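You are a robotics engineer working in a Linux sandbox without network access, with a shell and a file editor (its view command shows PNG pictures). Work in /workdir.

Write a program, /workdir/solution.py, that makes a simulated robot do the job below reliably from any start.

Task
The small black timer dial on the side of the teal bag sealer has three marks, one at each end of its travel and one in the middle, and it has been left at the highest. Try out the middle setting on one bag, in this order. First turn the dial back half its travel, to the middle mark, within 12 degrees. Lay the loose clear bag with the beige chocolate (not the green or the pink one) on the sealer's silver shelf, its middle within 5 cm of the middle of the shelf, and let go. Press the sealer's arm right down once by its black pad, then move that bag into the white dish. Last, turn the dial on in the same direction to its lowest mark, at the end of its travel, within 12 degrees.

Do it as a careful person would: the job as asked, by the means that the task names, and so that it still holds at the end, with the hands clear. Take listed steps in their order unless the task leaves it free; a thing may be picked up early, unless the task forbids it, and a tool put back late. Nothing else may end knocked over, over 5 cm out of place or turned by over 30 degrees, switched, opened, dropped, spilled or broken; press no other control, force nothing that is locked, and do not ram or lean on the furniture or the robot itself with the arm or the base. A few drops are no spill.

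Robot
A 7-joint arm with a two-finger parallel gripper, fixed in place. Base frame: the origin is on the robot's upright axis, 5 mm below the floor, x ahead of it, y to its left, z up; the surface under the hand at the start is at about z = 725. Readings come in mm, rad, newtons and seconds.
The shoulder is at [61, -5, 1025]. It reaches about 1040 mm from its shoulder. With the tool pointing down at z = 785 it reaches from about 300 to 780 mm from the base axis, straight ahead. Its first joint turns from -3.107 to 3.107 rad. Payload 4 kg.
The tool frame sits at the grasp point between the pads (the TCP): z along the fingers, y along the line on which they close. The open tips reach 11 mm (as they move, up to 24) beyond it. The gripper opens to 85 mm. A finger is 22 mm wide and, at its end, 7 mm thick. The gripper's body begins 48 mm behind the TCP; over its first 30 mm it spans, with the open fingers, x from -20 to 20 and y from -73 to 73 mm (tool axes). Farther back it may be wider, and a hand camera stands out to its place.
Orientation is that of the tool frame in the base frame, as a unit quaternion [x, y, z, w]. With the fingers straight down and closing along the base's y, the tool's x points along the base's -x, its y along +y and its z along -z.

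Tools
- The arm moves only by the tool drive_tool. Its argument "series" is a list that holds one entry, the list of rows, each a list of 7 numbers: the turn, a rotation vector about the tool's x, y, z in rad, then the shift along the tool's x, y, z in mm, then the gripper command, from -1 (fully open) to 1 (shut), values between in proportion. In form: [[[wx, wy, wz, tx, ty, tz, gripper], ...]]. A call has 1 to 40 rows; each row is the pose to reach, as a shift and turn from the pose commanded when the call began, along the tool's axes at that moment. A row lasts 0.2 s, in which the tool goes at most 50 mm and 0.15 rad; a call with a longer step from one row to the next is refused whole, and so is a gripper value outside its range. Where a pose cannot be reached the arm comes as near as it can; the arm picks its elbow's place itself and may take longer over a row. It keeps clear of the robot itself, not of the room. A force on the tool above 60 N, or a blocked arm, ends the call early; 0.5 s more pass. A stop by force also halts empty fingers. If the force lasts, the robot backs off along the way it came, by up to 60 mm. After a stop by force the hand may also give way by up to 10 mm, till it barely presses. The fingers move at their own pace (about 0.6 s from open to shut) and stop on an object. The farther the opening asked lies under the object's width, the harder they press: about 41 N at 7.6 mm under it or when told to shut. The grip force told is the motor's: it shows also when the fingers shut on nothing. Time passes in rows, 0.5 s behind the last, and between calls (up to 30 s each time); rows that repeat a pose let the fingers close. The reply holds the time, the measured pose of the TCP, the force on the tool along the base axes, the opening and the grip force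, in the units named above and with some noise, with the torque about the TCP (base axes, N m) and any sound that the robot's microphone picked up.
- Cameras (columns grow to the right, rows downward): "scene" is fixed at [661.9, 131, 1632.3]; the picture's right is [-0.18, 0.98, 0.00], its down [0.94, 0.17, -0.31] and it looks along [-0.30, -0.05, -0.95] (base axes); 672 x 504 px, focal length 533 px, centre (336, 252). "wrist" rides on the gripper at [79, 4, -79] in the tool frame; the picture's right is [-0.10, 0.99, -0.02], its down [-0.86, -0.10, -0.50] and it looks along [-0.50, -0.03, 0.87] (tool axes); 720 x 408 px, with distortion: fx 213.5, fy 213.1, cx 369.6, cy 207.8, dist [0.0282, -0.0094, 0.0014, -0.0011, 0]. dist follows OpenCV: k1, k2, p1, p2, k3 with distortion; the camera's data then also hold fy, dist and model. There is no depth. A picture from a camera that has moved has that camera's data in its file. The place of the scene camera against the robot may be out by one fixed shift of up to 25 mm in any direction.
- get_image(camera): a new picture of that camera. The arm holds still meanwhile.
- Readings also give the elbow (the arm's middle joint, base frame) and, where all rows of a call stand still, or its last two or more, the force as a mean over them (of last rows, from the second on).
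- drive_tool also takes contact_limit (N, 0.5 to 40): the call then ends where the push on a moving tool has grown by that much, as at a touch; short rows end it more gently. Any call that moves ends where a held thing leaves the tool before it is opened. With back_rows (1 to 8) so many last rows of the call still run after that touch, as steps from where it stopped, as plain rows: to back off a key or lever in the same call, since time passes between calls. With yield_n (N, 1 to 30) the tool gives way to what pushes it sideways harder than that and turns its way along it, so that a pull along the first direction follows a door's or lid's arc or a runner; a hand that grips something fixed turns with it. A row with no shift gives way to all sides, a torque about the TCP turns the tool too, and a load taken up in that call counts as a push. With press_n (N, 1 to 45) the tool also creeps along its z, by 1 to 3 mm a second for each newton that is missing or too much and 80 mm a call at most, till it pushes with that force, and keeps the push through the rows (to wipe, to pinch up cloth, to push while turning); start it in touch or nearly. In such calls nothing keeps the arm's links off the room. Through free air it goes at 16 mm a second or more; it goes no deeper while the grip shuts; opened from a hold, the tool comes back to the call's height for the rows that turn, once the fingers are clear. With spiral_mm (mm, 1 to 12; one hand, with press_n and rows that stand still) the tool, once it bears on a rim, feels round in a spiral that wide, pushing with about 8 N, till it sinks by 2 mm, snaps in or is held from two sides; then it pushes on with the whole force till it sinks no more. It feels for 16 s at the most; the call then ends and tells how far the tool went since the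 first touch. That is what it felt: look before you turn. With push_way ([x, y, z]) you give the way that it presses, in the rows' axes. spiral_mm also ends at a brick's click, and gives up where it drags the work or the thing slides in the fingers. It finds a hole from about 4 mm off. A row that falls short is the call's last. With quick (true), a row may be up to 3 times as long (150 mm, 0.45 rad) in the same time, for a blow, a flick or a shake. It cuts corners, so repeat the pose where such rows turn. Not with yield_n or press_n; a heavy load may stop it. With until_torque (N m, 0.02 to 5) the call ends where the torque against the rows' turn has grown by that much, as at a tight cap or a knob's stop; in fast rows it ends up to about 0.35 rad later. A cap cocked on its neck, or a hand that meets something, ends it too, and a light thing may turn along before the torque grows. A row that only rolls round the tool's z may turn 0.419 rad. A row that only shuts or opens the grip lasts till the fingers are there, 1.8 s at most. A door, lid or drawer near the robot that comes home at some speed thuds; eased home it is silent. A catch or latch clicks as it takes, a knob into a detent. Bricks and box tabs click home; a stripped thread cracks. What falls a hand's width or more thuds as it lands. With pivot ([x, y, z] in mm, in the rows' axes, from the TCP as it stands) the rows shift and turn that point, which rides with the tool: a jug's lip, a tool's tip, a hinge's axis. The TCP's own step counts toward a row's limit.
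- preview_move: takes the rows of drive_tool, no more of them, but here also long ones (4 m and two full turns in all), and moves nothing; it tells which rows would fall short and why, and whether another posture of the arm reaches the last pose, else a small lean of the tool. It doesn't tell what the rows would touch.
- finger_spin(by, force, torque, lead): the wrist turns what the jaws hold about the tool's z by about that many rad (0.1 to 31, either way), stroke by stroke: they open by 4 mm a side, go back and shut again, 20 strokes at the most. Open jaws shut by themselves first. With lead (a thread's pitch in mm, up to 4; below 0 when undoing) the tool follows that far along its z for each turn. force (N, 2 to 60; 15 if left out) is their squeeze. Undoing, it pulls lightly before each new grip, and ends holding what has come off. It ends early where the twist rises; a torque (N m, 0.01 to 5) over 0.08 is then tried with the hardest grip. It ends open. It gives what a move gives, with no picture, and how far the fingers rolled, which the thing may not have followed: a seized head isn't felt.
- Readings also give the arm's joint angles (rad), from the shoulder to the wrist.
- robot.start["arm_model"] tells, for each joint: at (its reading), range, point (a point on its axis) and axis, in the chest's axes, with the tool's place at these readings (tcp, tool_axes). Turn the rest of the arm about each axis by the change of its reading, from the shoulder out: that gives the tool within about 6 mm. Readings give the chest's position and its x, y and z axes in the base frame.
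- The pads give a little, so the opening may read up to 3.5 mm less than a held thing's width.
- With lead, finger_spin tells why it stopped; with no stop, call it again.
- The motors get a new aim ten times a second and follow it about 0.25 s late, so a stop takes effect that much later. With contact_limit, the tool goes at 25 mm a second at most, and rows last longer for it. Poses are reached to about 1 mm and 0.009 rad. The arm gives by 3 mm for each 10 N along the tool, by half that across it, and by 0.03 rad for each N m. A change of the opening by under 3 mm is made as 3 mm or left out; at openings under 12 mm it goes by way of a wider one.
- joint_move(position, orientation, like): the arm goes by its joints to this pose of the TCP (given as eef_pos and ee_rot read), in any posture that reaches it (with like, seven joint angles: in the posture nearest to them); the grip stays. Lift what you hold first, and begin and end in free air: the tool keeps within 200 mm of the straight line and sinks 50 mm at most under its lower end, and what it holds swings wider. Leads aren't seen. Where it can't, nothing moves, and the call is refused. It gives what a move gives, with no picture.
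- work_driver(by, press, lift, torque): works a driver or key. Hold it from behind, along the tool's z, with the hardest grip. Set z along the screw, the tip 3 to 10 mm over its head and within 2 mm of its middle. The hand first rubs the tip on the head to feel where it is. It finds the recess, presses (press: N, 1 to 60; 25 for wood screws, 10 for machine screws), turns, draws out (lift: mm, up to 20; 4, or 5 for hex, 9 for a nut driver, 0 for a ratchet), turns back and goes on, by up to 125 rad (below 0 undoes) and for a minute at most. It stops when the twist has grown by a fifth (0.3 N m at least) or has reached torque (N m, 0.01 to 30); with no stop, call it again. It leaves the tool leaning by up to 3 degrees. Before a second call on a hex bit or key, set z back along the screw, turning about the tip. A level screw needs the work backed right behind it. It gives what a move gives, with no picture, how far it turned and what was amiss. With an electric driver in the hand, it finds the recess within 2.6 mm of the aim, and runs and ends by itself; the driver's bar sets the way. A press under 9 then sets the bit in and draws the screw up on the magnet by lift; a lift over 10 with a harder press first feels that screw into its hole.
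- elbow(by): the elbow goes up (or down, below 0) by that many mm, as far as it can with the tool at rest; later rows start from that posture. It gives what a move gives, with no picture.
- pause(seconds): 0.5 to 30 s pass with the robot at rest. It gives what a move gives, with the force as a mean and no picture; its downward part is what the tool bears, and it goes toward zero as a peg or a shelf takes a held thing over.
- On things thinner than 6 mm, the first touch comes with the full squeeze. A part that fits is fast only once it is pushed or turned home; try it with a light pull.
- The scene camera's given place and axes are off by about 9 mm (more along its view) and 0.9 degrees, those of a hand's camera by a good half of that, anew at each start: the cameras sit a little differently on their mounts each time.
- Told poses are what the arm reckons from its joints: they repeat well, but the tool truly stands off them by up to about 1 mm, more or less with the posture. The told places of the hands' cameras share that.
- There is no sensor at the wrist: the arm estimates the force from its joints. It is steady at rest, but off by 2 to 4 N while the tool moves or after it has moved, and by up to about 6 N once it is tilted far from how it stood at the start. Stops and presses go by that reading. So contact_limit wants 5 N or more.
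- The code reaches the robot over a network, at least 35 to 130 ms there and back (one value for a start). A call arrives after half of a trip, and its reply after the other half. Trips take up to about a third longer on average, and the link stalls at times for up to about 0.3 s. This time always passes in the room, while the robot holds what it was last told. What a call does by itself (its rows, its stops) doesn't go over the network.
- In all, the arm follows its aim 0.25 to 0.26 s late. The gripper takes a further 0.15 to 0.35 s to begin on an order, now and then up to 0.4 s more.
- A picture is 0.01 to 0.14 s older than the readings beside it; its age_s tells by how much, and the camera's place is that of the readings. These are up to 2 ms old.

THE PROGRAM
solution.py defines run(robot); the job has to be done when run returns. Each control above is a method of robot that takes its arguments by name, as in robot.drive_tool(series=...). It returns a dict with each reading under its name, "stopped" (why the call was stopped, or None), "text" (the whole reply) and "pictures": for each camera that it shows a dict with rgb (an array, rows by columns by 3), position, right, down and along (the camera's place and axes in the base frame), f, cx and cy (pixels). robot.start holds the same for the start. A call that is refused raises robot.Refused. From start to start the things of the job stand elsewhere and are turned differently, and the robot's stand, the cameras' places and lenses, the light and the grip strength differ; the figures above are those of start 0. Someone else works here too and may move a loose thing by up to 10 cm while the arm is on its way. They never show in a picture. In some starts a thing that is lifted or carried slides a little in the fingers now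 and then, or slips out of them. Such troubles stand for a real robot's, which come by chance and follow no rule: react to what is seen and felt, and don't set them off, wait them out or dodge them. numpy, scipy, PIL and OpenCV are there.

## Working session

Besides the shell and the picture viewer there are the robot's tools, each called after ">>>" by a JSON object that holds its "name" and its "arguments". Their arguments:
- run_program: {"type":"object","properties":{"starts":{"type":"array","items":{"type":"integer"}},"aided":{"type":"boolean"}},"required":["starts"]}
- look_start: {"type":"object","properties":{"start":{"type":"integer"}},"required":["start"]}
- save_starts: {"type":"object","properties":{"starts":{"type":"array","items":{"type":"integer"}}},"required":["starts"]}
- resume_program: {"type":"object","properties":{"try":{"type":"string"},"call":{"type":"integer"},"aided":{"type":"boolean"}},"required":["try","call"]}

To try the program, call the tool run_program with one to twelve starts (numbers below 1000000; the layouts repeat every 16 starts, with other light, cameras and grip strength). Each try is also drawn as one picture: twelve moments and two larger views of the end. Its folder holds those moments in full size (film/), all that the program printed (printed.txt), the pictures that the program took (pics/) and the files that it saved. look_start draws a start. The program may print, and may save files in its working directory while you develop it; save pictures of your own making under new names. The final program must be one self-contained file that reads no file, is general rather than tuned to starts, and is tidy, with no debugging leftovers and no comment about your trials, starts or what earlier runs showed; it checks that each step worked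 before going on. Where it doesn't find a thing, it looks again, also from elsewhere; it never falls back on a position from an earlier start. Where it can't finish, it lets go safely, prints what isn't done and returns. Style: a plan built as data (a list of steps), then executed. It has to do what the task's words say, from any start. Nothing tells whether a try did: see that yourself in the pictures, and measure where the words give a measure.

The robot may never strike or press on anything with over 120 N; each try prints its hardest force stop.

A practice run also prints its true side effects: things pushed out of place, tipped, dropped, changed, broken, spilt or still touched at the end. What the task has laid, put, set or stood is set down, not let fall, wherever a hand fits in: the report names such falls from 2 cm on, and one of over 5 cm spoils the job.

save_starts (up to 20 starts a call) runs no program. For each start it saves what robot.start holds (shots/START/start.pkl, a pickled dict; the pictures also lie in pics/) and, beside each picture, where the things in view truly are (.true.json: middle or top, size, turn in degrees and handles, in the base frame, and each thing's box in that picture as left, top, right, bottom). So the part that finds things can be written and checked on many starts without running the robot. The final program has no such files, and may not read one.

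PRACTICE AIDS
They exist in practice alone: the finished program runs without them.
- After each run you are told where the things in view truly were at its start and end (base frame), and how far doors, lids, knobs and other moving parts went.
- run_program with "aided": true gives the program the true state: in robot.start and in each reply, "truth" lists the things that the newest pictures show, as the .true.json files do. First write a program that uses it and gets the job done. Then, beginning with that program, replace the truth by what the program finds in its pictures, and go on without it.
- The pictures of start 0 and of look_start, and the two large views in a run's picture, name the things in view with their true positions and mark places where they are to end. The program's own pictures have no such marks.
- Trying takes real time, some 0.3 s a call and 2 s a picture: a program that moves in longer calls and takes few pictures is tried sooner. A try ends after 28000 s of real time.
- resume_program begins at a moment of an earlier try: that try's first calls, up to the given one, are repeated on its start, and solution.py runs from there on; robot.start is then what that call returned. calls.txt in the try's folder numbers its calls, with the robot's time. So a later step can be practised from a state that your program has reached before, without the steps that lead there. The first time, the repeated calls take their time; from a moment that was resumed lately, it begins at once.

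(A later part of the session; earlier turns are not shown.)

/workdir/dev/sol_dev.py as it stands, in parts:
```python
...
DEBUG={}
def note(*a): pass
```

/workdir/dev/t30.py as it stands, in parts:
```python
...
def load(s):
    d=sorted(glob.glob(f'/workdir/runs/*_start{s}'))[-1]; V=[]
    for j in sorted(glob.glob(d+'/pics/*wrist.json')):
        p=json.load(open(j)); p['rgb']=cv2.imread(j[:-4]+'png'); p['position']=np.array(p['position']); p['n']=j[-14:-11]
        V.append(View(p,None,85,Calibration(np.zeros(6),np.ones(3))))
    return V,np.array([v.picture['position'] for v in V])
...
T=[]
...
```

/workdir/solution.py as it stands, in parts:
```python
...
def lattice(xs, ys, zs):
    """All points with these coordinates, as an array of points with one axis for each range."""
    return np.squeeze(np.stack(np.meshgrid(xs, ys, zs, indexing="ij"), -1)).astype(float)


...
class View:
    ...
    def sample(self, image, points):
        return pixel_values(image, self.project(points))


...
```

View /workdir/dev/t30.png

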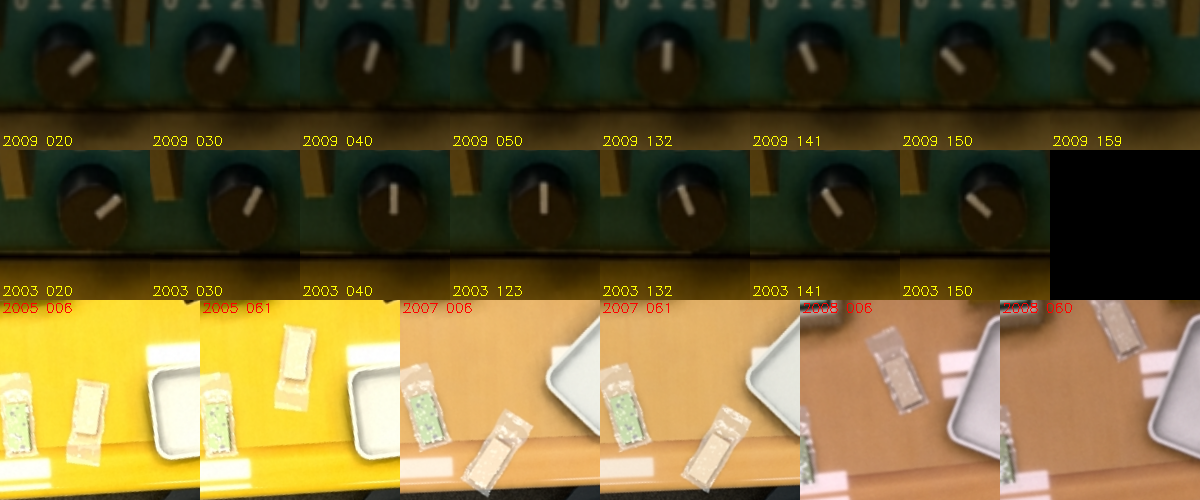

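>>> {"name": "run_program", "arguments": {"starts": [48211,91734,130577,262020,377781,415098,509303,644412,718869,803246,927135,988808], "aided": false}}

```text
start 48211: the program ran to its end; ended at 196 s after 127 calls; force stops 0; side effects: none; picture: runs/021_start48211/film.png
truly, at the start (base frame, mm): sealer timer dial middle [621.0, 270.0, 750.0], turned to 50.0 degrees (shut -50.0, open 50.0); filled almond bag middle [313.0, 348.0, 728.0], turned 1.0 degrees; sealer shelf top [626.0, 175.0, 778.0], turned -85.0 degrees; sealer arm middle [671.0, 179.0, 852.0], turned to -20.0 degrees (shut -20.0, open 0.0); white dish top [319.0, 196.0, 727.0], turned -88.0 degrees; filled matcha bag middle [313.0, 461.0, 728.0], turned -85.0 degrees; white serving dish middle [319.0, 196.0, 734.0], turned -88.0 degrees; print key middle [521.0, 434.0, 766.0], slid to -0.0 (shut 0.0, open 3.0); clear key middle [554.0, 424.0, 766.0], slid to -0.0 (shut 0.0, open 3.0); pouch key middle [551.0, 459.0, 766.0], slid to -0.0 (shut 0.0, open 3.0); tin key middle [548.0, 494.0, 766.0], slid to -0.0 (shut 0.0, open 3.0)
truly, at the end (base frame, mm): sealer timer dial middle [621.0, 270.0, 750.0], turned to -48.2 degrees (shut -50.0, open 50.0); filled almond bag middle [320.0, 197.0, 732.0], turned -87.0 degrees; sealer shelf top [626.0, 175.0, 778.0], turned -85.0 degrees; sealer arm middle [672.0, 179.0, 852.0], turned to -20.0 degrees (shut -20.0, open 0.0); white dish top [319.0, 196.0, 727.0], turned -88.0 degrees; print key middle [521.0, 434.0, 766.0], slid to -0.0 (shut 0.0, open 3.0); clear key middle [554.0, 424.0, 766.0], slid to -0.0 (shut 0.0, open 3.0); cake key middle [586.0, 427.0, 766.0], slid to -0.0 (shut 0.0, open 3.0); pouch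 key middle [551.0, 459.0, 766.0], slid to -0.0 (shut 0.0, open 3.0); stick key middle [583.0, 462.0, 766.0], slid to -0.0 (shut 0.0, open 3.0); tin key middle [548.0, 494.0, 766.0], slid to -0.0 (shut 0.0, open 3.0); bar key middle [580.0, 497.0, 766.0], slid to -0.0 (shut 0.0, open 3.0); white serving dish middle [319.0, 196.0, 734.0], turned -88.0 degrees; bag sealer middle [628.0, 165.0, 769.0], turned -85.0 degrees; till middle [601.0, 504.0, 767.0], turned -85.0 degrees; filled matcha bag middle [313.0, 461.0, 728.0], turned -85.0 degrees
truly, parts that move: sealer timer dial turns from -50 (shut) to 50 (open) degrees: 50 at the start, -48.2 to 50 on the way, -48.2 at the end; sealer arm turns from -20 (shut) to 0 (open) degrees: -20 at the start, -20 to -0.5 on the way, -20 at the end; print key slides from 0 (shut) to 3 (open) mm: -0 at the start, -0 to -0 on the way, -0 at the end; clear key slides from 0 (shut) to 3 (open) mm: -0 at the start, -0 to -0 on the way, -0 at the end; pouch key slides from 0 (shut) to 3 (open) mm: -0 at the start, -0 to -0 on the way, -0 at the end; tin key slides from 0 (shut) to 3 (open) mm: -0 at the start, -0 to -0 on the way, -0 at the end; cash box lid turns from 0 (shut) to 110 (open) degrees: -0 at the start, -0 to -0 on the way, -0 at the end; cash box key turns from 90 (shut) to 0 (open) degrees: 0 at the start, 0 to 0 on the way, 0 at the end
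All steps are done.

start 91734: the program ran to its end; ended at 173 s after 127 calls; force stops 0; side effects: none; picture: runs/021_start91734/film.png
truly, at the start (base frame, mm): sealer timer dial middle [642.0, 162.0, 756.0], turned to 50.0 degrees (shut -50.0, open 50.0); filled almond bag middle [358.0, 299.0, 733.0], turned -114.0 degrees; sealer shelf top [630.0, 68.0, 784.0], turned -95.0 degrees; sealer arm middle [676.0, 63.0, 858.0], turned to -20.0 degrees (shut -20.0, open 0.0); white dish top [407.0, 149.0, 733.0], turned -90.0 degrees
truly, at the end (base frame, mm): sealer timer dial middle [642.0, 162.0, 756.0], turned to -47.5 degrees (shut -50.0, open 50.0); filled almond bag middle [409.0, 151.0, 737.0], turned -90.0 degrees; sealer shelf top [630.0, 68.0, 784.0], turned -95.0 degrees; sealer arm middle [676.0, 63.0, 858.0], turned to -20.0 degrees (shut -20.0, open 0.0); white dish top [407.0, 149.0, 733.0], turned -90.0 degrees; print key middle [572.0, 341.0, 772.0], slid to -0.0 (shut 0.0, open 3.0); clear key middle [603.0, 326.0, 772.0], slid to -0.0 (shut 0.0, open 3.0); pouch key middle [606.0, 361.0, 772.0], slid to -0.0 (shut 0.0, open 3.0); cake key middle [635.0, 323.0, 772.0], slid to -0.0 (shut 0.0, open 3.0); tin key middle [609.0, 395.0, 772.0], slid to -0.0 (shut 0.0, open 3.0); stick key middle [638.0, 358.0, 772.0], slid to -0.0 (shut 0.0, open 3.0); bar key middle [641.0, 393.0, 772.0], slid to -0.0 (shut 0.0, open 3.0); filled matcha bag middle [391.0, 397.0, 733.0], turned -131.0 degrees; white serving dish middle [407.0, 149.0, 740.0], turned -90.0 degrees; till middle [663.0, 396.0, 773.0], turned -95.0 degrees; till paper cover middle [735.0, 445.0, 802.0], turned to -0.0 degrees (shut 0.0, open 105.0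)
truly, parts that move: sealer timer dial turns from -50 (shut) to 50 (open) degrees: 50 at the start, -47.5 to 50 on the way, -47.5 at the end; sealer arm turns from -20 (shut) to 0 (open) degrees: -20 at the start, -20 to -0.5 on the way, -20 at the end; cash box lid turns from 0 (shut) to 110 (open) degrees: -0 at the start, -0 to -0 on the way, -0 at the end; cash box key turns from 90 (shut) to 0 (open) degrees: 0 at the start, 0 to 0 on the way, 0 at the end; print key slides from 0 (shut) to 3 (open) mm: -0 at the start, -0 to -0 on the way, -0 at the end; clear key slides from 0 (shut) to 3 (open) mm: -0 at the start, -0 to -0 on the way, -0 at the end; cake key slides from 0 (shut) to 3 (open) mm: -0 at the start, -0 to -0 on the way, -0 at the end; pouch key slides from 0 (shut) to 3 (open) mm: -0 at the start, -0 to -0 on the way, -0 at the end
All steps are done.

start 130577: the program ran to its end; ended at 200 s after 128 calls; force stops 0; side effects: none; picture: runs/021_start130577/film.png
truly, at the start (base frame, mm): sealer timer dial middle [712.0, 162.0, 756.0], turned to 50.0 degrees (shut -50.0, open 50.0); filled almond bag middle [335.0, 249.0, 733.0], turned 177.0 degrees; sealer shelf top [703.0, 68.0, 784.0], turned -93.0 degrees; sealer arm middle [748.0, 65.0, 857.0], turned to -20.0 degrees (shut -20.0, open 0.0); white dish top [485.0, 114.0, 733.0], turned -161.0 degrees
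truly, at the end (base frame, mm): sealer timer dial middle [712.0, 162.0, 756.0], turned to -48.0 degrees (shut -50.0, open 50.0); filled almond bag middle [488.0, 112.0, 737.0], turned -161.0 degrees; sealer shelf top [703.0, 68.0, 784.0], turned -93.0 degrees; sealer arm middle [749.0, 65.0, 857.0], turned to -20.0 degrees (shut -20.0, open 0.0); white dish top [485.0, 114.0, 733.0], turned -161.0 degrees; print key middle [638.0, 340.0, 771.0], slid to -0.0 (shut 0.0, open 3.0); filled matcha bag middle [439.0, 401.0, 733.0], turned -75.0 degrees; clear key middle [669.0, 325.0, 771.0], slid to -0.0 (shut 0.0, open 3.0); pouch key middle [671.0, 360.0, 771.0], slid to -0.0 (shut 0.0, open 3.0); tin key middle [673.0, 395.0, 771.0], slid to -0.0 (shut 0.0, open 3.0); cake key middle [701.0, 323.0, 771.0], slid to -0.0 (shut 0.0, open 3.0); stick key middle [703.0, 358.0, 771.0], slid to -0.0 (shut 0.0, open 3.0); white serving dish middle [485.0, 114.0, 740.0], turned -161.0 degrees; bar key middle [705.0, 393.0, 771.0], slid to -0.0 (shut 0.0, open 3.0); till middle [727.0, 397.0, 773.0], turned -93.0 degrees; kitchen scale tare button middle [595.0, 567.0, 748.0], slid to -0.0 (shut 0.0, open 2.0)
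truly, parts that move: sealer timer dial turns from -50 (shut) to 50 (open) degrees: 50 at the start, -48 to 50 on the way, -48 at the end; sealer arm turns from -20 (shut) to 0 (open) degrees: -20 at the start, -20 to -0.5 on the way, -20 at the end; cash box key turns from 90 (shut) to 0 (open) degrees: 0 at the start, 0 to 0 on the way, 0 at the end; cash box lid turns from 0 (shut) to 110 (open) degrees: -0 at the start, -0 to -0 on the way, -0 at the end; print key slides from 0 (shut) to 3 (open) mm: -0 at the start, -0 to -0 on the way, -0 at the end; clear key slides from 0 (shut) to 3 (open) mm: -0 at the start, -0 to -0 on the way, -0 at the end; pouch key slides from 0 (shut) to 3 (open) mm: -0 at the start, -0 to -0 on the way, -0 at the end; tin key slides from 0 (shut) to 3 (open) mm: -0 at the start, -0 to -0 on the way, -0 at the end
All steps are done.

start 262020: the program ran to its end; ended at 202 s after 127 calls; force stops 0; side effects: none; picture: runs/021_start262020/film.png
truly, at the start (base frame, mm): sealer timer dial middle [681.0, 173.0, 752.0], turned to 50.0 degrees (shut -50.0, open 50.0); filled almond bag middle [330.0, 310.0, 730.0], turned -30.0 degrees; sealer shelf top [666.0, 79.0, 780.0], turned -97.0 degrees; sealer arm middle [712.0, 73.0, 854.0], turned to -20.0 degrees (shut -20.0, open 0.0); white dish top [463.0, 95.0, 729.0], turned -88.0 degrees; cash box lid middle [398.0, -128.0, 812.0], turned to -0.0 degrees (shut 0.0, open 110.0); cash box key middle [334.0, -133.0, 811.0], turned to 0.0 degrees (shut 90.0, open 0.0); white serving dish middle [463.0, 95.0, 736.0], turned -88.0 degrees; cash box middle [400.0, -128.0, 760.0], turned -88.0 degrees
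truly, at the end (base frame, mm): sealer timer dial middle [681.0, 173.0, 752.0], turned to -46.8 degrees (shut -50.0, open 50.0); filled almond bag middle [464.0, 93.0, 734.0], turned -88.0 degrees; sealer shelf top [666.0, 79.0, 780.0], turned -97.0 degrees; sealer arm middle [712.0, 73.0, 854.0], turned to -20.0 degrees (shut -20.0, open 0.0); white dish top [463.0, 95.0, 729.0], turned -88.0 degrees; print key middle [618.0, 354.0, 768.0], slid to -0.0 (shut 0.0, open 3.0); clear key middle [648.0, 338.0, 768.0], slid to -0.0 (shut 0.0, open 3.0); pouch key middle [652.0, 372.0, 768.0], slid to -0.0 (shut 0.0, open 3.0); filled matcha bag middle [436.0, 427.0, 730.0], turned -72.0 degrees; cake key middle [680.0, 334.0, 768.0], slid to -0.0 (shut 0.0, open 3.0); tin key middle [656.0, 407.0, 768.0], slid to -0.0 (shut 0.0, open 3.0); stick key middle [684.0, 369.0, 768.0], slid to -0.0 (shut 0.0, open 3.0); bar key middle [688.0, 403.0, 768.0], slid to -0.0 (shut 0.0, open 3.0); white serving dish middle [463.0, 95.0, 736.0], turned -88.0 degrees; till middle [711.0, 406.0, 769.0], turned -97.0 degrees; till paper cover middle [784.0, 453.0, 798.0], turned to -0.0 degrees (shut 0.0, open 105.0)
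truly, parts that move: sealer timer dial turns from -50 (shut) to 50 (open) degrees: 50 at the start, -46.8 to 50 on the way, -46.8 at the end; sealer arm turns from -20 (shut) to 0 (open) degrees: -20 at the start, -20 to -0.5 on the way, -20 at the end; cash box lid turns from 0 (shut) to 110 (open) degrees: -0 at the start, -0 to -0 on the way, -0 at the end; cash box key turns from 90 (shut) to 0 (open) degrees: 0 at the start, 0 to 0 on the way, 0 at the end; print key slides from 0 (shut) to 3 (open) mm: -0 at the start, -0 to -0 on the way, -0 at the end; clear key slides from 0 (shut) to 3 (open) mm: -0 at the start, -0 to -0 on the way, -0 at the end; cake key slides from 0 (shut) to 3 (open) mm: -0 at the start, -0 to -0 on the way, -0 at the end; pouch key slides from 0 (shut) to 3 (open) mm: -0 at the start, -0 to -0 on the way, -0 at the end
All steps are done.

start 377781: the program ran to its end; ended at 195 s after 125 calls; force stops 0; side effects: none; picture: runs/021_start377781/film.png
truly, at the start (base frame, mm): sealer timer dial middle [662.0, 280.0, 737.0], turned to 50.0 degrees (shut -50.0, open 50.0); filled almond bag middle [353.0, 381.0, 715.0], turned 82.0 degrees; sealer shelf top [665.0, 185.0, 765.0], turned -86.0 degrees; sealer arm middle [711.0, 187.0, 839.0], turned to -20.0 degrees (shut -20.0, open 0.0); white dish top [374.0, 187.0, 714.0], turned -173.0 degrees
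truly, at the end (base frame, mm): sealer timer dial middle [663.0, 280.0, 737.0], turned to -47.3 degrees (shut -50.0, open 50.0); filled almond bag middle [371.0, 185.0, 719.0], turned -173.0 degrees; sealer shelf top [665.0, 185.0, 765.0], turned -86.0 degrees; sealer arm middle [711.0, 187.0, 839.0], turned to -20.0 degrees (shut -20.0, open 0.0); white dish top [374.0, 187.0, 714.0], turned -173.0 degrees; print key middle [567.0, 447.0, 753.0], slid to -0.0 (shut 0.0, open 3.0); clear key middle [600.0, 436.0, 753.0], slid to -0.0 (shut 0.0, open 3.0); cake key middle [632.0, 438.0, 753.0], slid to -0.0 (shut 0.0, open 3.0); pouch key middle [598.0, 471.0, 753.0], slid to -0.0 (shut 0.0, open 3.0); white serving dish middle [374.0, 187.0, 721.0], turned -173.0 degrees; stick key middle [630.0, 473.0, 753.0], slid to -0.0 (shut 0.0, open 3.0); tin key middle [595.0, 506.0, 753.0], slid to -0.0 (shut 0.0, open 3.0); bar key middle [627.0, 508.0, 753.0], slid to -0.0 (shut 0.0, open 3.0); filled matcha bag middle [364.0, 489.0, 715.0], turned -84.0 degrees; bag sealer middle [666.0, 175.0, 756.0], turned -86.0 degrees; till middle [649.0, 514.0, 754.0], turned -86.0 degrees
truly, parts that move: sealer timer dial turns from -50 (shut) to 50 (open) degrees: 50 at the start, -47.4 to 50 on the way, -47.3 at the end; sealer arm turns from -20 (shut) to 0 (open) degrees: -20 at the start, -20 to -0.5 on the way, -20 at the end; cash box lid turns from 0 (shut) to 110 (open) degrees: -0 at the start, -0 to -0 on the way, -0 at the end; cash box key turns from 90 (shut) to 0 (open) degrees: 0 at the start, 0 to 0 on the way, 0 at the end; print key slides from 0 (shut) to 3 (open) mm: -0 at the start, -0 to -0 on the way, -0 at the end; clear key slides from 0 (shut) to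 3 (open) mm: -0 at the start, -0 to -0 on the way, -0 at the end; pouch key slides from 0 (shut) to 3 (open) mm: -0 at the start, -0 to -0 on the way, -0 at the end; tin key slides from 0 (shut) to 3 (open) mm: -0 at the start, -0 to -0 on the way, -0 at the end
All steps are done.

start 415098: the program ran to its end; ended at 205 s after 143 calls; force stops 0; side effects: none; picture: runs/021_start415098/film.png
truly, at the start (base frame, mm): sealer timer dial middle [620.0, 333.0, 756.0], turned to 50.0 degrees (shut -50.0, open 50.0); filled almond bag middle [256.0, 393.0, 733.0], turned -103.0 degrees; sealer shelf top [628.0, 238.0, 784.0], turned -83.0 degrees; sealer arm middle [673.0, 243.0, 858.0], turned to -20.0 degrees (shut -20.0, open 0.0); white dish top [402.0, 224.0, 733.0], turned -161.0 degrees
truly, at the end (base frame, mm): sealer timer dial middle [620.0, 333.0, 756.0], turned to -49.1 degrees (shut -50.0, open 50.0); filled almond bag middle [403.0, 224.0, 737.0], turned -161.0 degrees; sealer shelf top [628.0, 238.0, 784.0], turned -83.0 degrees; sealer arm middle [674.0, 243.0, 858.0], turned to -20.0 degrees (shut -20.0, open 0.0); white dish top [402.0, 224.0, 733.0], turned -161.0 degrees; white serving dish middle [402.0, 224.0, 740.0], turned -161.0 degrees; clear key middle [549.0, 486.0, 772.0], slid to -0.0 (shut 0.0, open 3.0); print key middle [516.0, 495.0, 772.0], slid to -0.0 (shut 0.0, open 3.0); cake key middle [581.0, 490.0, 772.0], slid to -0.0 (shut 0.0, open 3.0); bag sealer middle [630.0, 229.0, 775.0], turned -83.0 degrees; pouch key middle [545.0, 520.0, 772.0], slid to -0.0 (shut 0.0, open 3.0); stick key middle [577.0, 524.0, 772.0], slid to -0.0 (shut 0.0, open 3.0); tin key middle [541.0, 555.0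, 772.0], slid to -0.0 (shut 0.0, open 3.0); bar key middle [573.0, 559.0, 772.0], slid to -0.0 (shut 0.0, open 3.0); cash box lid middle [435.0, -25.0, 815.0], turned to -0.0 degrees (shut 0.0, open 110.0); till middle [594.0, 567.0, 773.0], turned -83.0 degrees
truly, parts that move: sealer timer dial turns from -50 (shut) to 50 (open) degrees: 50 at the start, -49.1 to 50 on the way, -49.1 at the end; sealer arm turns from -20 (shut) to 0 (open) degrees: -20 at the start, -20 to -0.5 on the way, -20 at the end; cash box lid turns from 0 (shut) to 110 (open) degrees: -0 at the start, -0 to -0 on the way, -0 at the end; cash box key turns from 90 (shut) to 0 (open) degrees: 0 at the start, 0 to 0 on the way, 0 at the end; print key slides from 0 (shut) to 3 (open) mm: -0 at the start, -0 to -0 on the way, -0 at the end; clear key slides from 0 (shut) to 3 (open) mm: -0 at the start, -0 to -0 on the way, -0 at the end; pouch key slides from 0 (shut) to 3 (open) mm: -0 at the start, -0 to -0 on the way, -0 at the end; cake key slides from 0 (shut) to 3 (open) mm: -0 at the start, -0 to -0 on the way, -0 at the end
While trying to lay the bag on the shelf: the bag is not where it was expected
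All steps are done.

start 509303: the program ran to its end; ended at 177 s after 126 calls; force stops 0; side effects: none; picture: runs/021_start509303/film.png
truly, at the start (base frame, mm): sealer timer dial middle [669.0, 260.0, 743.0], turned to 50.0 degrees (shut -50.0, open 50.0); filled almond bag middle [309.0, 361.0, 721.0], turned -124.0 degrees; sealer shelf top [668.0, 165.0, 771.0], turned -88.0 degrees; sealer arm middle [714.0, 166.0, 845.0], turned to -20.0 degrees (shut -20.0, open 0.0); white dish top [439.0, 178.0, 720.0], turned -134.0 degrees; filled matcha bag middle [380.0, 472.0, 721.0], turned -74.0 degrees
truly, at the end (base frame, mm): sealer timer dial middle [669.0, 260.0, 743.0], turned to -48.3 degrees (shut -50.0, open 50.0); filled almond bag middle [440.0, 175.0, 725.0], turned -134.0 degrees; sealer shelf top [668.0, 165.0, 771.0], turned -88.0 degrees; sealer arm middle [714.0, 166.0, 845.0], turned to -20.0 degrees (shut -20.0, open 0.0); white dish top [439.0, 178.0, 720.0], turned -134.0 degrees; print key middle [579.0, 430.0, 759.0], slid to -0.0 (shut 0.0, open 3.0); clear key middle [611.0, 418.0, 759.0], slid to -0.0 (shut 0.0, open 3.0); white serving dish middle [439.0, 178.0, 727.0], turned -134.0 degrees; pouch key middle [610.0, 453.0, 759.0], slid to -0.0 (shut 0.0, open 3.0); cake key middle [643.0, 420.0, 759.0], slid to -0.0 (shut 0.0, open 3.0); stick key middle [642.0, 455.0, 759.0], slid to -0.0 (shut 0.0, open 3.0); tin key middle [609.0, 488.0, 759.0], slid to -0.0 (shut 0.0, open 3.0); filled matcha bag middle [380.0, 472.0, 721.0], turned -74.0 degrees; bar key middle [641.0, 490.0, 759.0], slid to -0.0 (shut 0.0, open 3.0); till middle [663.0, 495.0, 760.0], turned -88.0 degrees; bag sealer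 middle [670.0, 155.0, 762.0], turned -88.0 degrees
truly, parts that move: sealer timer dial turns from -50 (shut) to 50 (open) degrees: 50 at the start, -48.3 to 50 on the way, -48.3 at the end; sealer arm turns from -20 (shut) to 0 (open) degrees: -20 at the start, -20 to -0.5 on the way, -20 at the end; cash box key turns from 90 (shut) to 0 (open) degrees: 0 at the start, 0 to 0 on the way, 0 at the end; cash box lid turns from 0 (shut) to 110 (open) degrees: -0 at the start, -0 to -0 on the way, -0 at the end; print key slides from 0 (shut) to 3 (open) mm: -0 at the start, -0 to -0 on the way, -0 at the end; clear key slides from 0 (shut) to 3 (open) mm: -0 at the start, -0 to -0 on the way, -0 at the end; pouch key slides from 0 (shut) to 3 (open) mm: -0 at the start, -0 to -0 on the way, -0 at the end; tin key slides from 0 (shut) to 3 (open) mm: -0 at the start, -0 to -0 on the way, -0 at the end
All steps are done.

start 644412: the program ran to its end; ended at 166 s after 125 calls; force stops 0; side effects: none; picture: runs/021_start644412/film.png
truly, at the start (base frame, mm): sealer timer dial middle [698.0, 220.0, 739.0], turned to 50.0 degrees (shut -50.0, open 50.0); filled almond bag middle [365.0, 335.0, 716.0], turned -115.0 degrees; sealer shelf top [696.0, 125.0, 767.0], turned -89.0 degrees; sealer arm middle [742.0, 125.0, 841.0], turned to -20.0 degrees (shut -20.0, open 0.0); white dish top [433.0, 166.0, 716.0], turned -77.0 degrees; print key middle [612.0, 392.0, 755.0], slid to -0.0 (shut 0.0, open 3.0); filled matcha bag middle [408.0, 425.0, 716.0], turned -104.0 degrees; clear key middle [644.0, 380.0, 755.0], slid to -0.0 (shut 0.0, open 3.0); white serving dish middle [433.0, 166.0, 723.0], turned -77.0 degrees; pouch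 key middle [643.0, 415.0, 755.0], slid to -0.0 (shut 0.0, open 3.0); tin key middle [643.0, 450.0, 755.0], slid to -0.0 (shut 0.0, open 3.0); cake key middle [676.0, 380.0, 755.0], slid to -0.0 (shut 0.0, open 3.0); stick key middle [675.0, 415.0, 755.0], slid to -0.0 (shut 0.0, open 3.0); bar key middle [675.0, 450.0, 755.0], slid to -0.0 (shut 0.0, open 3.0)
truly, at the end (base frame, mm): sealer timer dial middle [698.0, 220.0, 739.0], turned to -49.6 degrees (shut -50.0, open 50.0); filled almond bag middle [434.0, 164.0, 720.0], turned -77.0 degrees; sealer shelf top [696.0, 125.0, 767.0], turned -89.0 degrees; sealer arm middle [742.0, 126.0, 841.0], turned to -20.0 degrees (shut -20.0, open 0.0); white dish top [433.0, 166.0, 716.0], turned -77.0 degrees; print key middle [612.0, 392.0, 755.0], slid to -0.0 (shut 0.0, open 3.0); clear key middle [644.0, 380.0, 755.0], slid to -0.0 (shut 0.0, open 3.0); pouch key middle [643.0, 415.0, 755.0], slid to -0.0 (shut 0.0, open 3.0); white serving dish middle [433.0, 166.0, 723.0], turned -77.0 degrees; filled matcha bag middle [408.0, 425.0, 716.0], turned -104.0 degrees; cake key middle [676.0, 380.0, 755.0], slid to -0.0 (shut 0.0, open 3.0); tin key middle [643.0, 450.0, 755.0], slid to -0.0 (shut 0.0, open 3.0); stick key middle [675.0, 415.0, 755.0], slid to -0.0 (shut 0.0, open 3.0); bar key middle [675.0, 450.0, 755.0], slid to -0.0 (shut 0.0, open 3.0); till middle [697.0, 455.0, 756.0], turned -89.0 degrees; bag sealer middle [697.0, 115.0, 758.0], turned -89.0 degrees
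truly, parts that move: sealer timer dial turns from -50 (shut) to 50 (open) degrees: 50 at the start, -49.6 to 50 on the way, -49.6 at the end; sealer arm turns from -20 (shut) to 0 (open) degrees: -20 at the start, -20 to -0.5 on the way, -20 at the end; print key slides from 0 (shut) to 3 (open) mm: -0 at the start, -0 to -0 on the way, -0 at the end; clear key slides from 0 (shut) to 3 (open) mm: -0 at the start, -0 to -0 on the way, -0 at the end; pouch key slides from 0 (shut) to 3 (open) mm: -0 at the start, -0 to -0 on the way, -0 at the end; tin key slides from 0 (shut) to 3 (open) mm: -0 at the start, -0 to -0 on the way, -0 at the end; cake key slides from 0 (shut) to 3 (open) mm: -0 at the start, -0 to -0 on the way, -0 at the end; stick key slides from 0 (shut) to 3 (open) mm: -0 at the start, -0 to -0 on the way, -0 at the end
All steps are done.

start 718869: the program ran to its end; ended at 207 s after 129 calls; force stops 0; side effects: none; picture: runs/021_start718869/film.png
truly, at the start (base frame, mm): sealer timer dial middle [662.0, 280.0, 750.0], turned to 50.0 degrees (shut -50.0, open 50.0); filled almond bag middle [353.0, 381.0, 727.0], turned 82.0 degrees; sealer shelf top [665.0, 185.0, 778.0], turned -86.0 degrees; sealer arm middle [711.0, 187.0, 851.0], turned to -20.0 degrees (shut -20.0, open 0.0); white dish top [374.0, 187.0, 727.0], turned -173.0 degrees; cash box key middle [409.0, -84.0, 809.0], turned to 0.0 degrees (shut 90.0, open 0.0); cash box lid middle [471.0, -71.0, 809.0], turned to -0.0 degrees (shut 0.0, open 110.0)
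truly, at the end (base frame, mm): sealer timer dial middle [663.0, 280.0, 750.0], turned to -47.9 degrees (shut -50.0, open 50.0); filled almond bag middle [372.0, 184.0, 731.0], turned -173.0 degrees; sealer shelf top [665.0, 185.0, 778.0], turned -86.0 degrees; sealer arm middle [711.0, 187.0, 851.0], turned to -20.0 degrees (shut -20.0, open 0.0); white dish top [374.0, 187.0, 727.0], turned -173.0 degrees; print key middle [567.0, 447.0, 765.0], slid to -0.0 (shut 0.0, open 3.0); clear key middle [600.0, 436.0, 765.0], slid to -0.0 (shut 0.0, open 3.0); cake key middle [632.0, 438.0, 765.0], slid to -0.0 (shut 0.0, open 3.0); pouch key middle [598.0, 471.0, 765.0], slid to -0.0 (shut 0.0, open 3.0); white serving dish middle [374.0, 187.0, 734.0], turned -173.0 degrees; stick key middle [630.0, 473.0, 765.0], slid to -0.0 (shut 0.0, open 3.0); tin key middle [595.0, 506.0, 765.0], slid to -0.0 (shut 0.0, open 3.0); bar key middle [627.0, 508.0, 765.0], slid to -0.0 (shut 0.0, open 3.0); filled matcha bag middle [364.0, 489.0, 727.0], turned -84.0 degrees; bag sealer middle [666.0, 175.0, 769.0], turned -86.0 degrees; till middle [649.0, 514.0, 767.0], turned -86.0 degrees
truly, parts that move: sealer timer dial turns from -50 (shut) to 50 (open) degrees: 50 at the start, -47.9 to 50 on the way, -47.9 at the end; sealer arm turns from -20 (shut) to 0 (open) degrees: -20 at the start, -20 to -0.5 on the way, -20 at the end; cash box key turns from 90 (shut) to 0 (open) degrees: 0 at the start, 0 to 0 on the way, 0 at the end; cash box lid turns from 0 (shut) to 110 (open) degrees: -0 at the start, -0 to -0 on the way, -0 at the end; print key slides from 0 (shut) to 3 (open) mm: -0 at the start, -0 to -0 on the way, -0 at the end; clear key slides from 0 (shut) to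 3 (open) mm: -0 at the start, -0 to -0 on the way, -0 at the end; pouch key slides from 0 (shut) to 3 (open) mm: -0 at the start, -0 to -0 on the way, -0 at the end; tin key slides from 0 (shut) to 3 (open) mm: -0 at the start, -0 to -0 on the way, -0 at the end
All steps are done.

start 803246: the program ran to its end; ended at 177 s after 126 calls; force stops 0; side effects: none; picture: runs/021_start803246/film.png
truly, at the start (base frame, mm): sealer timer dial middle [616.0, 250.0, 740.0], turned to 50.0 degrees (shut -50.0, open 50.0); filled almond bag middle [333.0, 372.0, 717.0], turned -96.0 degrees; sealer shelf top [617.0, 155.0, 768.0], turned -87.0 degrees; sealer arm middle [663.0, 156.0, 841.0], turned to -20.0 degrees (shut -20.0, open 0.0); white dish top [400.0, 188.0, 717.0], turned -164.0 degrees; cash box lid middle [412.0, -105.0, 799.0], turned to -0.0 degrees (shut 0.0, open 110.0); cash box key middle [349.0, -102.0, 799.0], turned to 0.0 degrees (shut 90.0, open 0.0); cash box middle [415.0, -105.0, 748.0], turned -95.0 degrees; bag sealer middle [618.0, 145.0, 759.0], turned -87.0 degrees; white serving dish middle [400.0, 188.0, 724.0], turned -164.0 degrees; pen middle [634.0, -107.0, 718.0], turned -15.0 degrees
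truly, at the end (base frame, mm): sealer timer dial middle [616.0, 250.0, 740.0], turned to -48.5 degrees (shut -50.0, open 50.0); filled almond bag middle [401.0, 188.0, 721.0], turned -164.0 degrees; sealer shelf top [617.0, 155.0, 768.0], turned -87.0 degrees; sealer arm middle [663.0, 156.0, 841.0], turned to -20.0 degrees (shut -20.0, open 0.0); white dish top [400.0, 188.0, 717.0], turned -164.0 degrees; print key middle [524.0, 418.0, 755.0], slid to -0.0 (shut 0.0, open 3.0); clear key middle [556.0, 407.0, 755.0], slid to -0.0 (shut 0.0, open 3.0); cake key middle [588.0, 408.0, 755.0], slid to -0.0 (shut 0.0, open 3.0); pouch key middle [555.0, 442.0, 755.0], slid to -0.0 (shut 0.0, open 3.0); stick key middle [587.0, 443.0, 755.0], slid to -0.0 (shut 0.0, open 3.0); tin key middle [553.0, 477.0, 755.0], slid to -0.0 (shut 0.0, open 3.0); white serving dish middle [400.0, 188.0, 724.0], turned -164.0 degrees; bar key middle [585.0, 478.0, 755.0], slid to -0.0 (shut 0.0, open 3.0); till middle [607.0, 484.0, 757.0], turned -87.0 degrees; bag sealer middle [618.0, 145.0, 759.0], turned -87.0 degrees; filled matcha bag middle [329.0, 456.0, 717.0], turned -82.0 degrees
truly, parts that move: sealer timer dial turns from -50 (shut) to 50 (open) degrees: 50 at the start, -49 to 50 on the way, -48.5 at the end; sealer arm turns from -20 (shut) to 0 (open) degrees: -20 at the start, -20 to -0.5 on the way, -20 at the end; cash box lid turns from 0 (shut) to 110 (open) degrees: -0 at the start, -0 to -0 on the way, -0 at the end; cash box key turns from 90 (shut) to 0 (open) degrees: 0 at the start, 0 to 0 on the way, 0 at the end; print key slides from 0 (shut) to 3 (open) mm: -0 at the start, -0 to -0 on the way, -0 at the end; clear key slides from 0 (shut) to 3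 (open) mm: -0 at the start, -0 to -0 on the way, -0 at the end; cake key slides from 0 (shut) to 3 (open) mm: -0 at the start, -0 to -0 on the way, -0 at the end; pouch key slides from 0 (shut) to 3 (open) mm: -0 at the start, -0 to -0 on the way, -0 at the end
All steps are done.

start 927135: the program ran to its end; ended at 191 s after 125 calls; force stops 0; side effects: none; picture: runs/021_start927135/film.png
truly, at the start (base frame, mm): sealer timer dial middle [683.0, 163.0, 752.0], turned to 50.0 degrees (shut -50.0, open 50.0); filled almond bag middle [416.0, 311.0, 729.0], turned 89.0 degrees; sealer shelf top [672.0, 68.0, 780.0], turned -94.0 degrees; sealer arm middle [718.0, 65.0, 854.0], turned to -20.0 degrees (shut -20.0, open 0.0); white dish top [446.0, 112.0, 729.0], turned -177.0 degrees
truly, at the end (base frame, mm): sealer timer dial middle [683.0, 163.0, 752.0], turned to -45.2 degrees (shut -50.0, open 50.0); filled almond bag middle [444.0, 111.0, 733.0], turned -177.0 degrees; sealer shelf top [672.0, 68.0, 780.0], turned -94.0 degrees; sealer arm middle [718.0, 65.0, 854.0], turned to -20.0 degrees (shut -20.0, open 0.0); white dish top [446.0, 112.0, 729.0], turned -177.0 degrees; print key middle [611.0, 341.0, 768.0], slid to -0.0 (shut 0.0, open 3.0); clear key middle [642.0, 326.0, 768.0], slid to -0.0 (shut 0.0, open 3.0); pouch key middle [645.0, 361.0, 768.0], slid to -0.0 (shut 0.0, open 3.0); filled matcha bag middle [412.0, 393.0, 729.0], turned -92.0 degrees; tin key middle [647.0, 396.0, 768.0], slid to -0.0 (shut 0.0, open 3.0); cake key middle [674.0, 324.0, 768.0], slid to -0.0 (shut 0.0, open 3.0); stick key middle [677.0, 359.0, 768.0], slid to -0.0 (shut 0.0, open 3.0); bar key middle [679.0, 394.0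, 768.0], slid to -0.0 (shut 0.0, open 3.0); white serving dish middle [446.0, 112.0, 736.0], turned -177.0 degrees; till middle [701.0, 397.0, 769.0], turned -94.0 degrees; till paper cover middle [772.0, 447.0, 798.0], turned to -0.0 degrees (shut 0.0, open 105.0)
truly, parts that move: sealer timer dial turns from -50 (shut) to 50 (open) degrees: 50 at the start, -45.2 to 50 on the way, -45.2 at the end; sealer arm turns from -20 (shut) to 0 (open) degrees: -20 at the start, -20 to -0.5 on the way, -20 at the end; cash box key turns from 90 (shut) to 0 (open) degrees: 0 at the start, 0 to 0 on the way, 0 at the end; cash box lid turns from 0 (shut) to 110 (open) degrees: -0 at the start, -0 to -0 on the way, -0 at the end; print key slides from 0 (shut) to 3 (open) mm: -0 at the start, -0 to -0 on the way, -0 at the end; clear key slides from 0 (shut) to 3 (open) mm: -0 at the start, -0 to -0 on the way, -0 at the end; pouch key slides from 0 (shut) to 3 (open) mm: -0 at the start, -0 to -0 on the way, -0 at the end; cake key slides from 0 (shut) to 3 (open) mm: -0 at the start, -0 to -0 on the way, -0 at the end
All steps are done.

start 988808: the program ran to its end; ended at 169 s after 126 calls; force stops 0; side effects: none; picture: runs/021_start988808/film.png
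truly, at the start (base frame, mm): sealer timer dial middle [630.0, 323.0, 747.0], turned to 50.0 degrees (shut -50.0, open 50.0); filled almond bag middle [441.0, 368.0, 725.0], turned -66.0 degrees; sealer shelf top [636.0, 228.0, 775.0], turned -84.0 degrees; sealer arm middle [681.0, 232.0, 849.0], turned to -20.0 degrees (shut -20.0, open 0.0); white dish top [403.0, 201.0, 724.0], turned 68.0 degrees
truly, at the end (base frame, mm): sealer timer dial middle [631.0, 323.0, 747.0], turned to -48.0 degrees (shut -50.0, open 50.0); filled almond bag middle [403.0, 200.0, 729.0], turned -112.0 degrees; sealer shelf top [636.0, 228.0, 775.0], turned -84.0 degrees; sealer arm middle [682.0, 232.0, 849.0], turned to -20.0 degrees (shut -20.0, open 0.0); white dish top [403.0, 201.0, 724.0], turned 68.0 degrees; white serving dish middle [403.0, 201.0, 731.0], turned 68.0 degrees; print key middle [530.0, 487.0, 763.0], slid to -0.0 (shut 0.0, open 3.0); clear key middle [563.0, 477.0, 763.0], slid to -0.0 (shut 0.0, open 3.0); cake key middle [595.0, 481.0, 763.0], slid to -0.0 (shut 0.0, open 3.0); pouch key middle [560.0, 512.0, 763.0], slid to -0.0 (shut 0.0, open 3.0); bag sealer middle [638.0, 218.0, 766.0], turned -84.0 degrees; stick key middle [591.0, 515.0, 763.0], slid to -0.0 (shut 0.0, open 3.0); tin key middle [556.0, 547.0, 763.0], slid to -0.0 (shut 0.0, open 3.0); bar key middle [588.0, 550.0, 763.0], slid to -0.0 (shut 0.0, open 3.0); till middle [609.0, 557.0, 764.0], turned -84.0 degrees; filled matcha bag middle [323.0, 521.0, 725.0], turned -80.0 degrees
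truly, parts that move: sealer timer dial turns from -50 (shut) to 50 (open) degrees: 50 at the start, -48 to 50 on the way, -48 at the end; sealer arm turns from -20 (shut) to 0 (open) degrees: -20 at the start, -20 to -0.5 on the way, -20 at the end; cash box key turns from 90 (shut) to 0 (open) degrees: 0 at the start, 0 to 0 on the way, 0 at the end; cash box lid turns from 0 (shut) to 110 (open) degrees: -0 at the start, -0 to -0 on the way, -0 at the end; print key slides from 0 (shut) to 3 (open) mm: -0 at the start, -0 to -0 on the way, -0 at the end; clear key slides from 0 (shut) to 3 (open) mm: -0 at the start, -0 to -0 on the way, -0 at the end; pouch key slides from 0 (shut) to 3 (open) mm: -0 at the start, -0 to -0 on the way, -0 at the end; cake key slides from 0 (shut) to 3 (open) mm: -0 at the start, -0 to -0 on the way, -0 at the end
All steps are done.
```

```bash
cd /workdir && python3 dev/midcheck.py dev/mid2.png 48211=778 91734=784 130577=784 262020=780 377781=765 415098=784 509303=771 644412=767 718869=778 803246=768 927135=780 988808=775; python3 - <<'E'
s=open('dev/t30.py').read(); exec(s[:s.index('rows=[]')])
V,P=load(415098); T=[]
for i in [i for i in range(len(V)) if np.linalg.norm((P[i]-P[2])[:2])<8][:3]:
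    st=np.linspace(-180,180,240); a=np.uint8(V[i].sample(V[i].rgb,np.array([340,330,735])+lattice(-st,-st,0))).copy()
    cv2.putText(a,f"415098 {V[i].picture['n']}",(2,12),0,.45,(0,0,255),1); T.append(a)
cv2.imwrite('dev/mid2.png',np.vstack([cv2.imread('dev/mid2.png'),np.hstack(T+[T[0]*0]*(5-len(T)))]))
E
cmp solution.py runs/021_start988808/solution.py && cmp solution.py runs/019_start2000/solution.py && echo same; grep -c "truth\|DEBUG\|note(" solution.py
```

```text
48211 91734 130577 262020 377781 415098 509303 644412 718869 803246 927135 988808 same
0
```

View /workdir/dev/mid2.png

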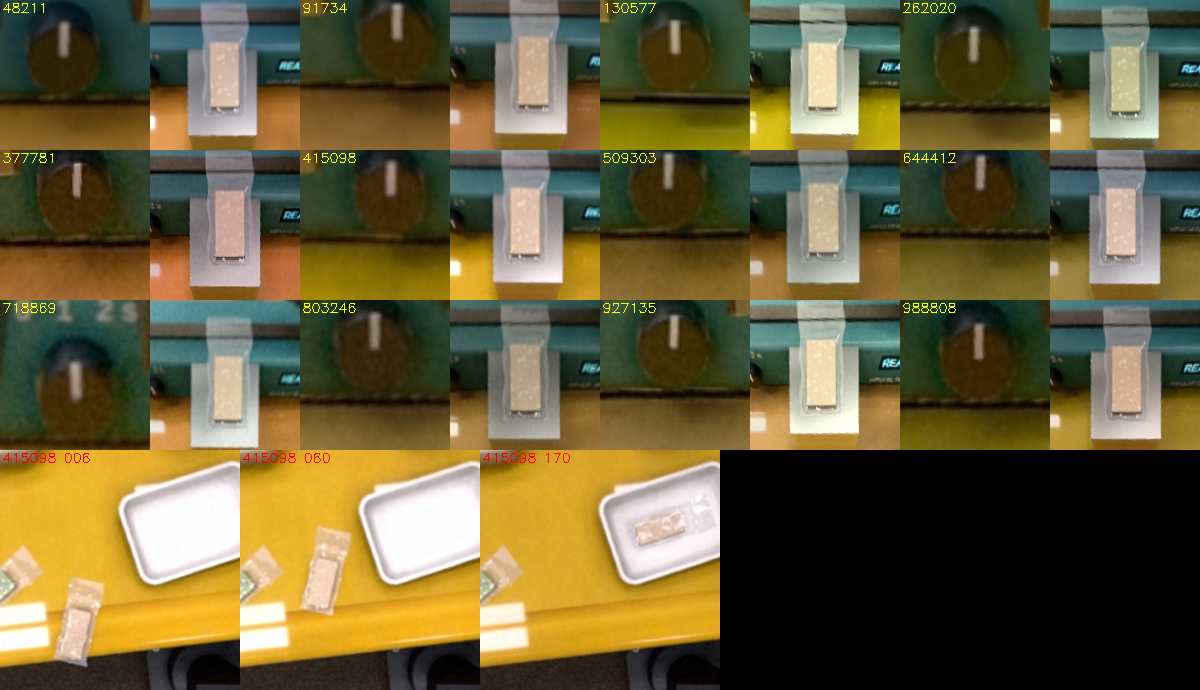

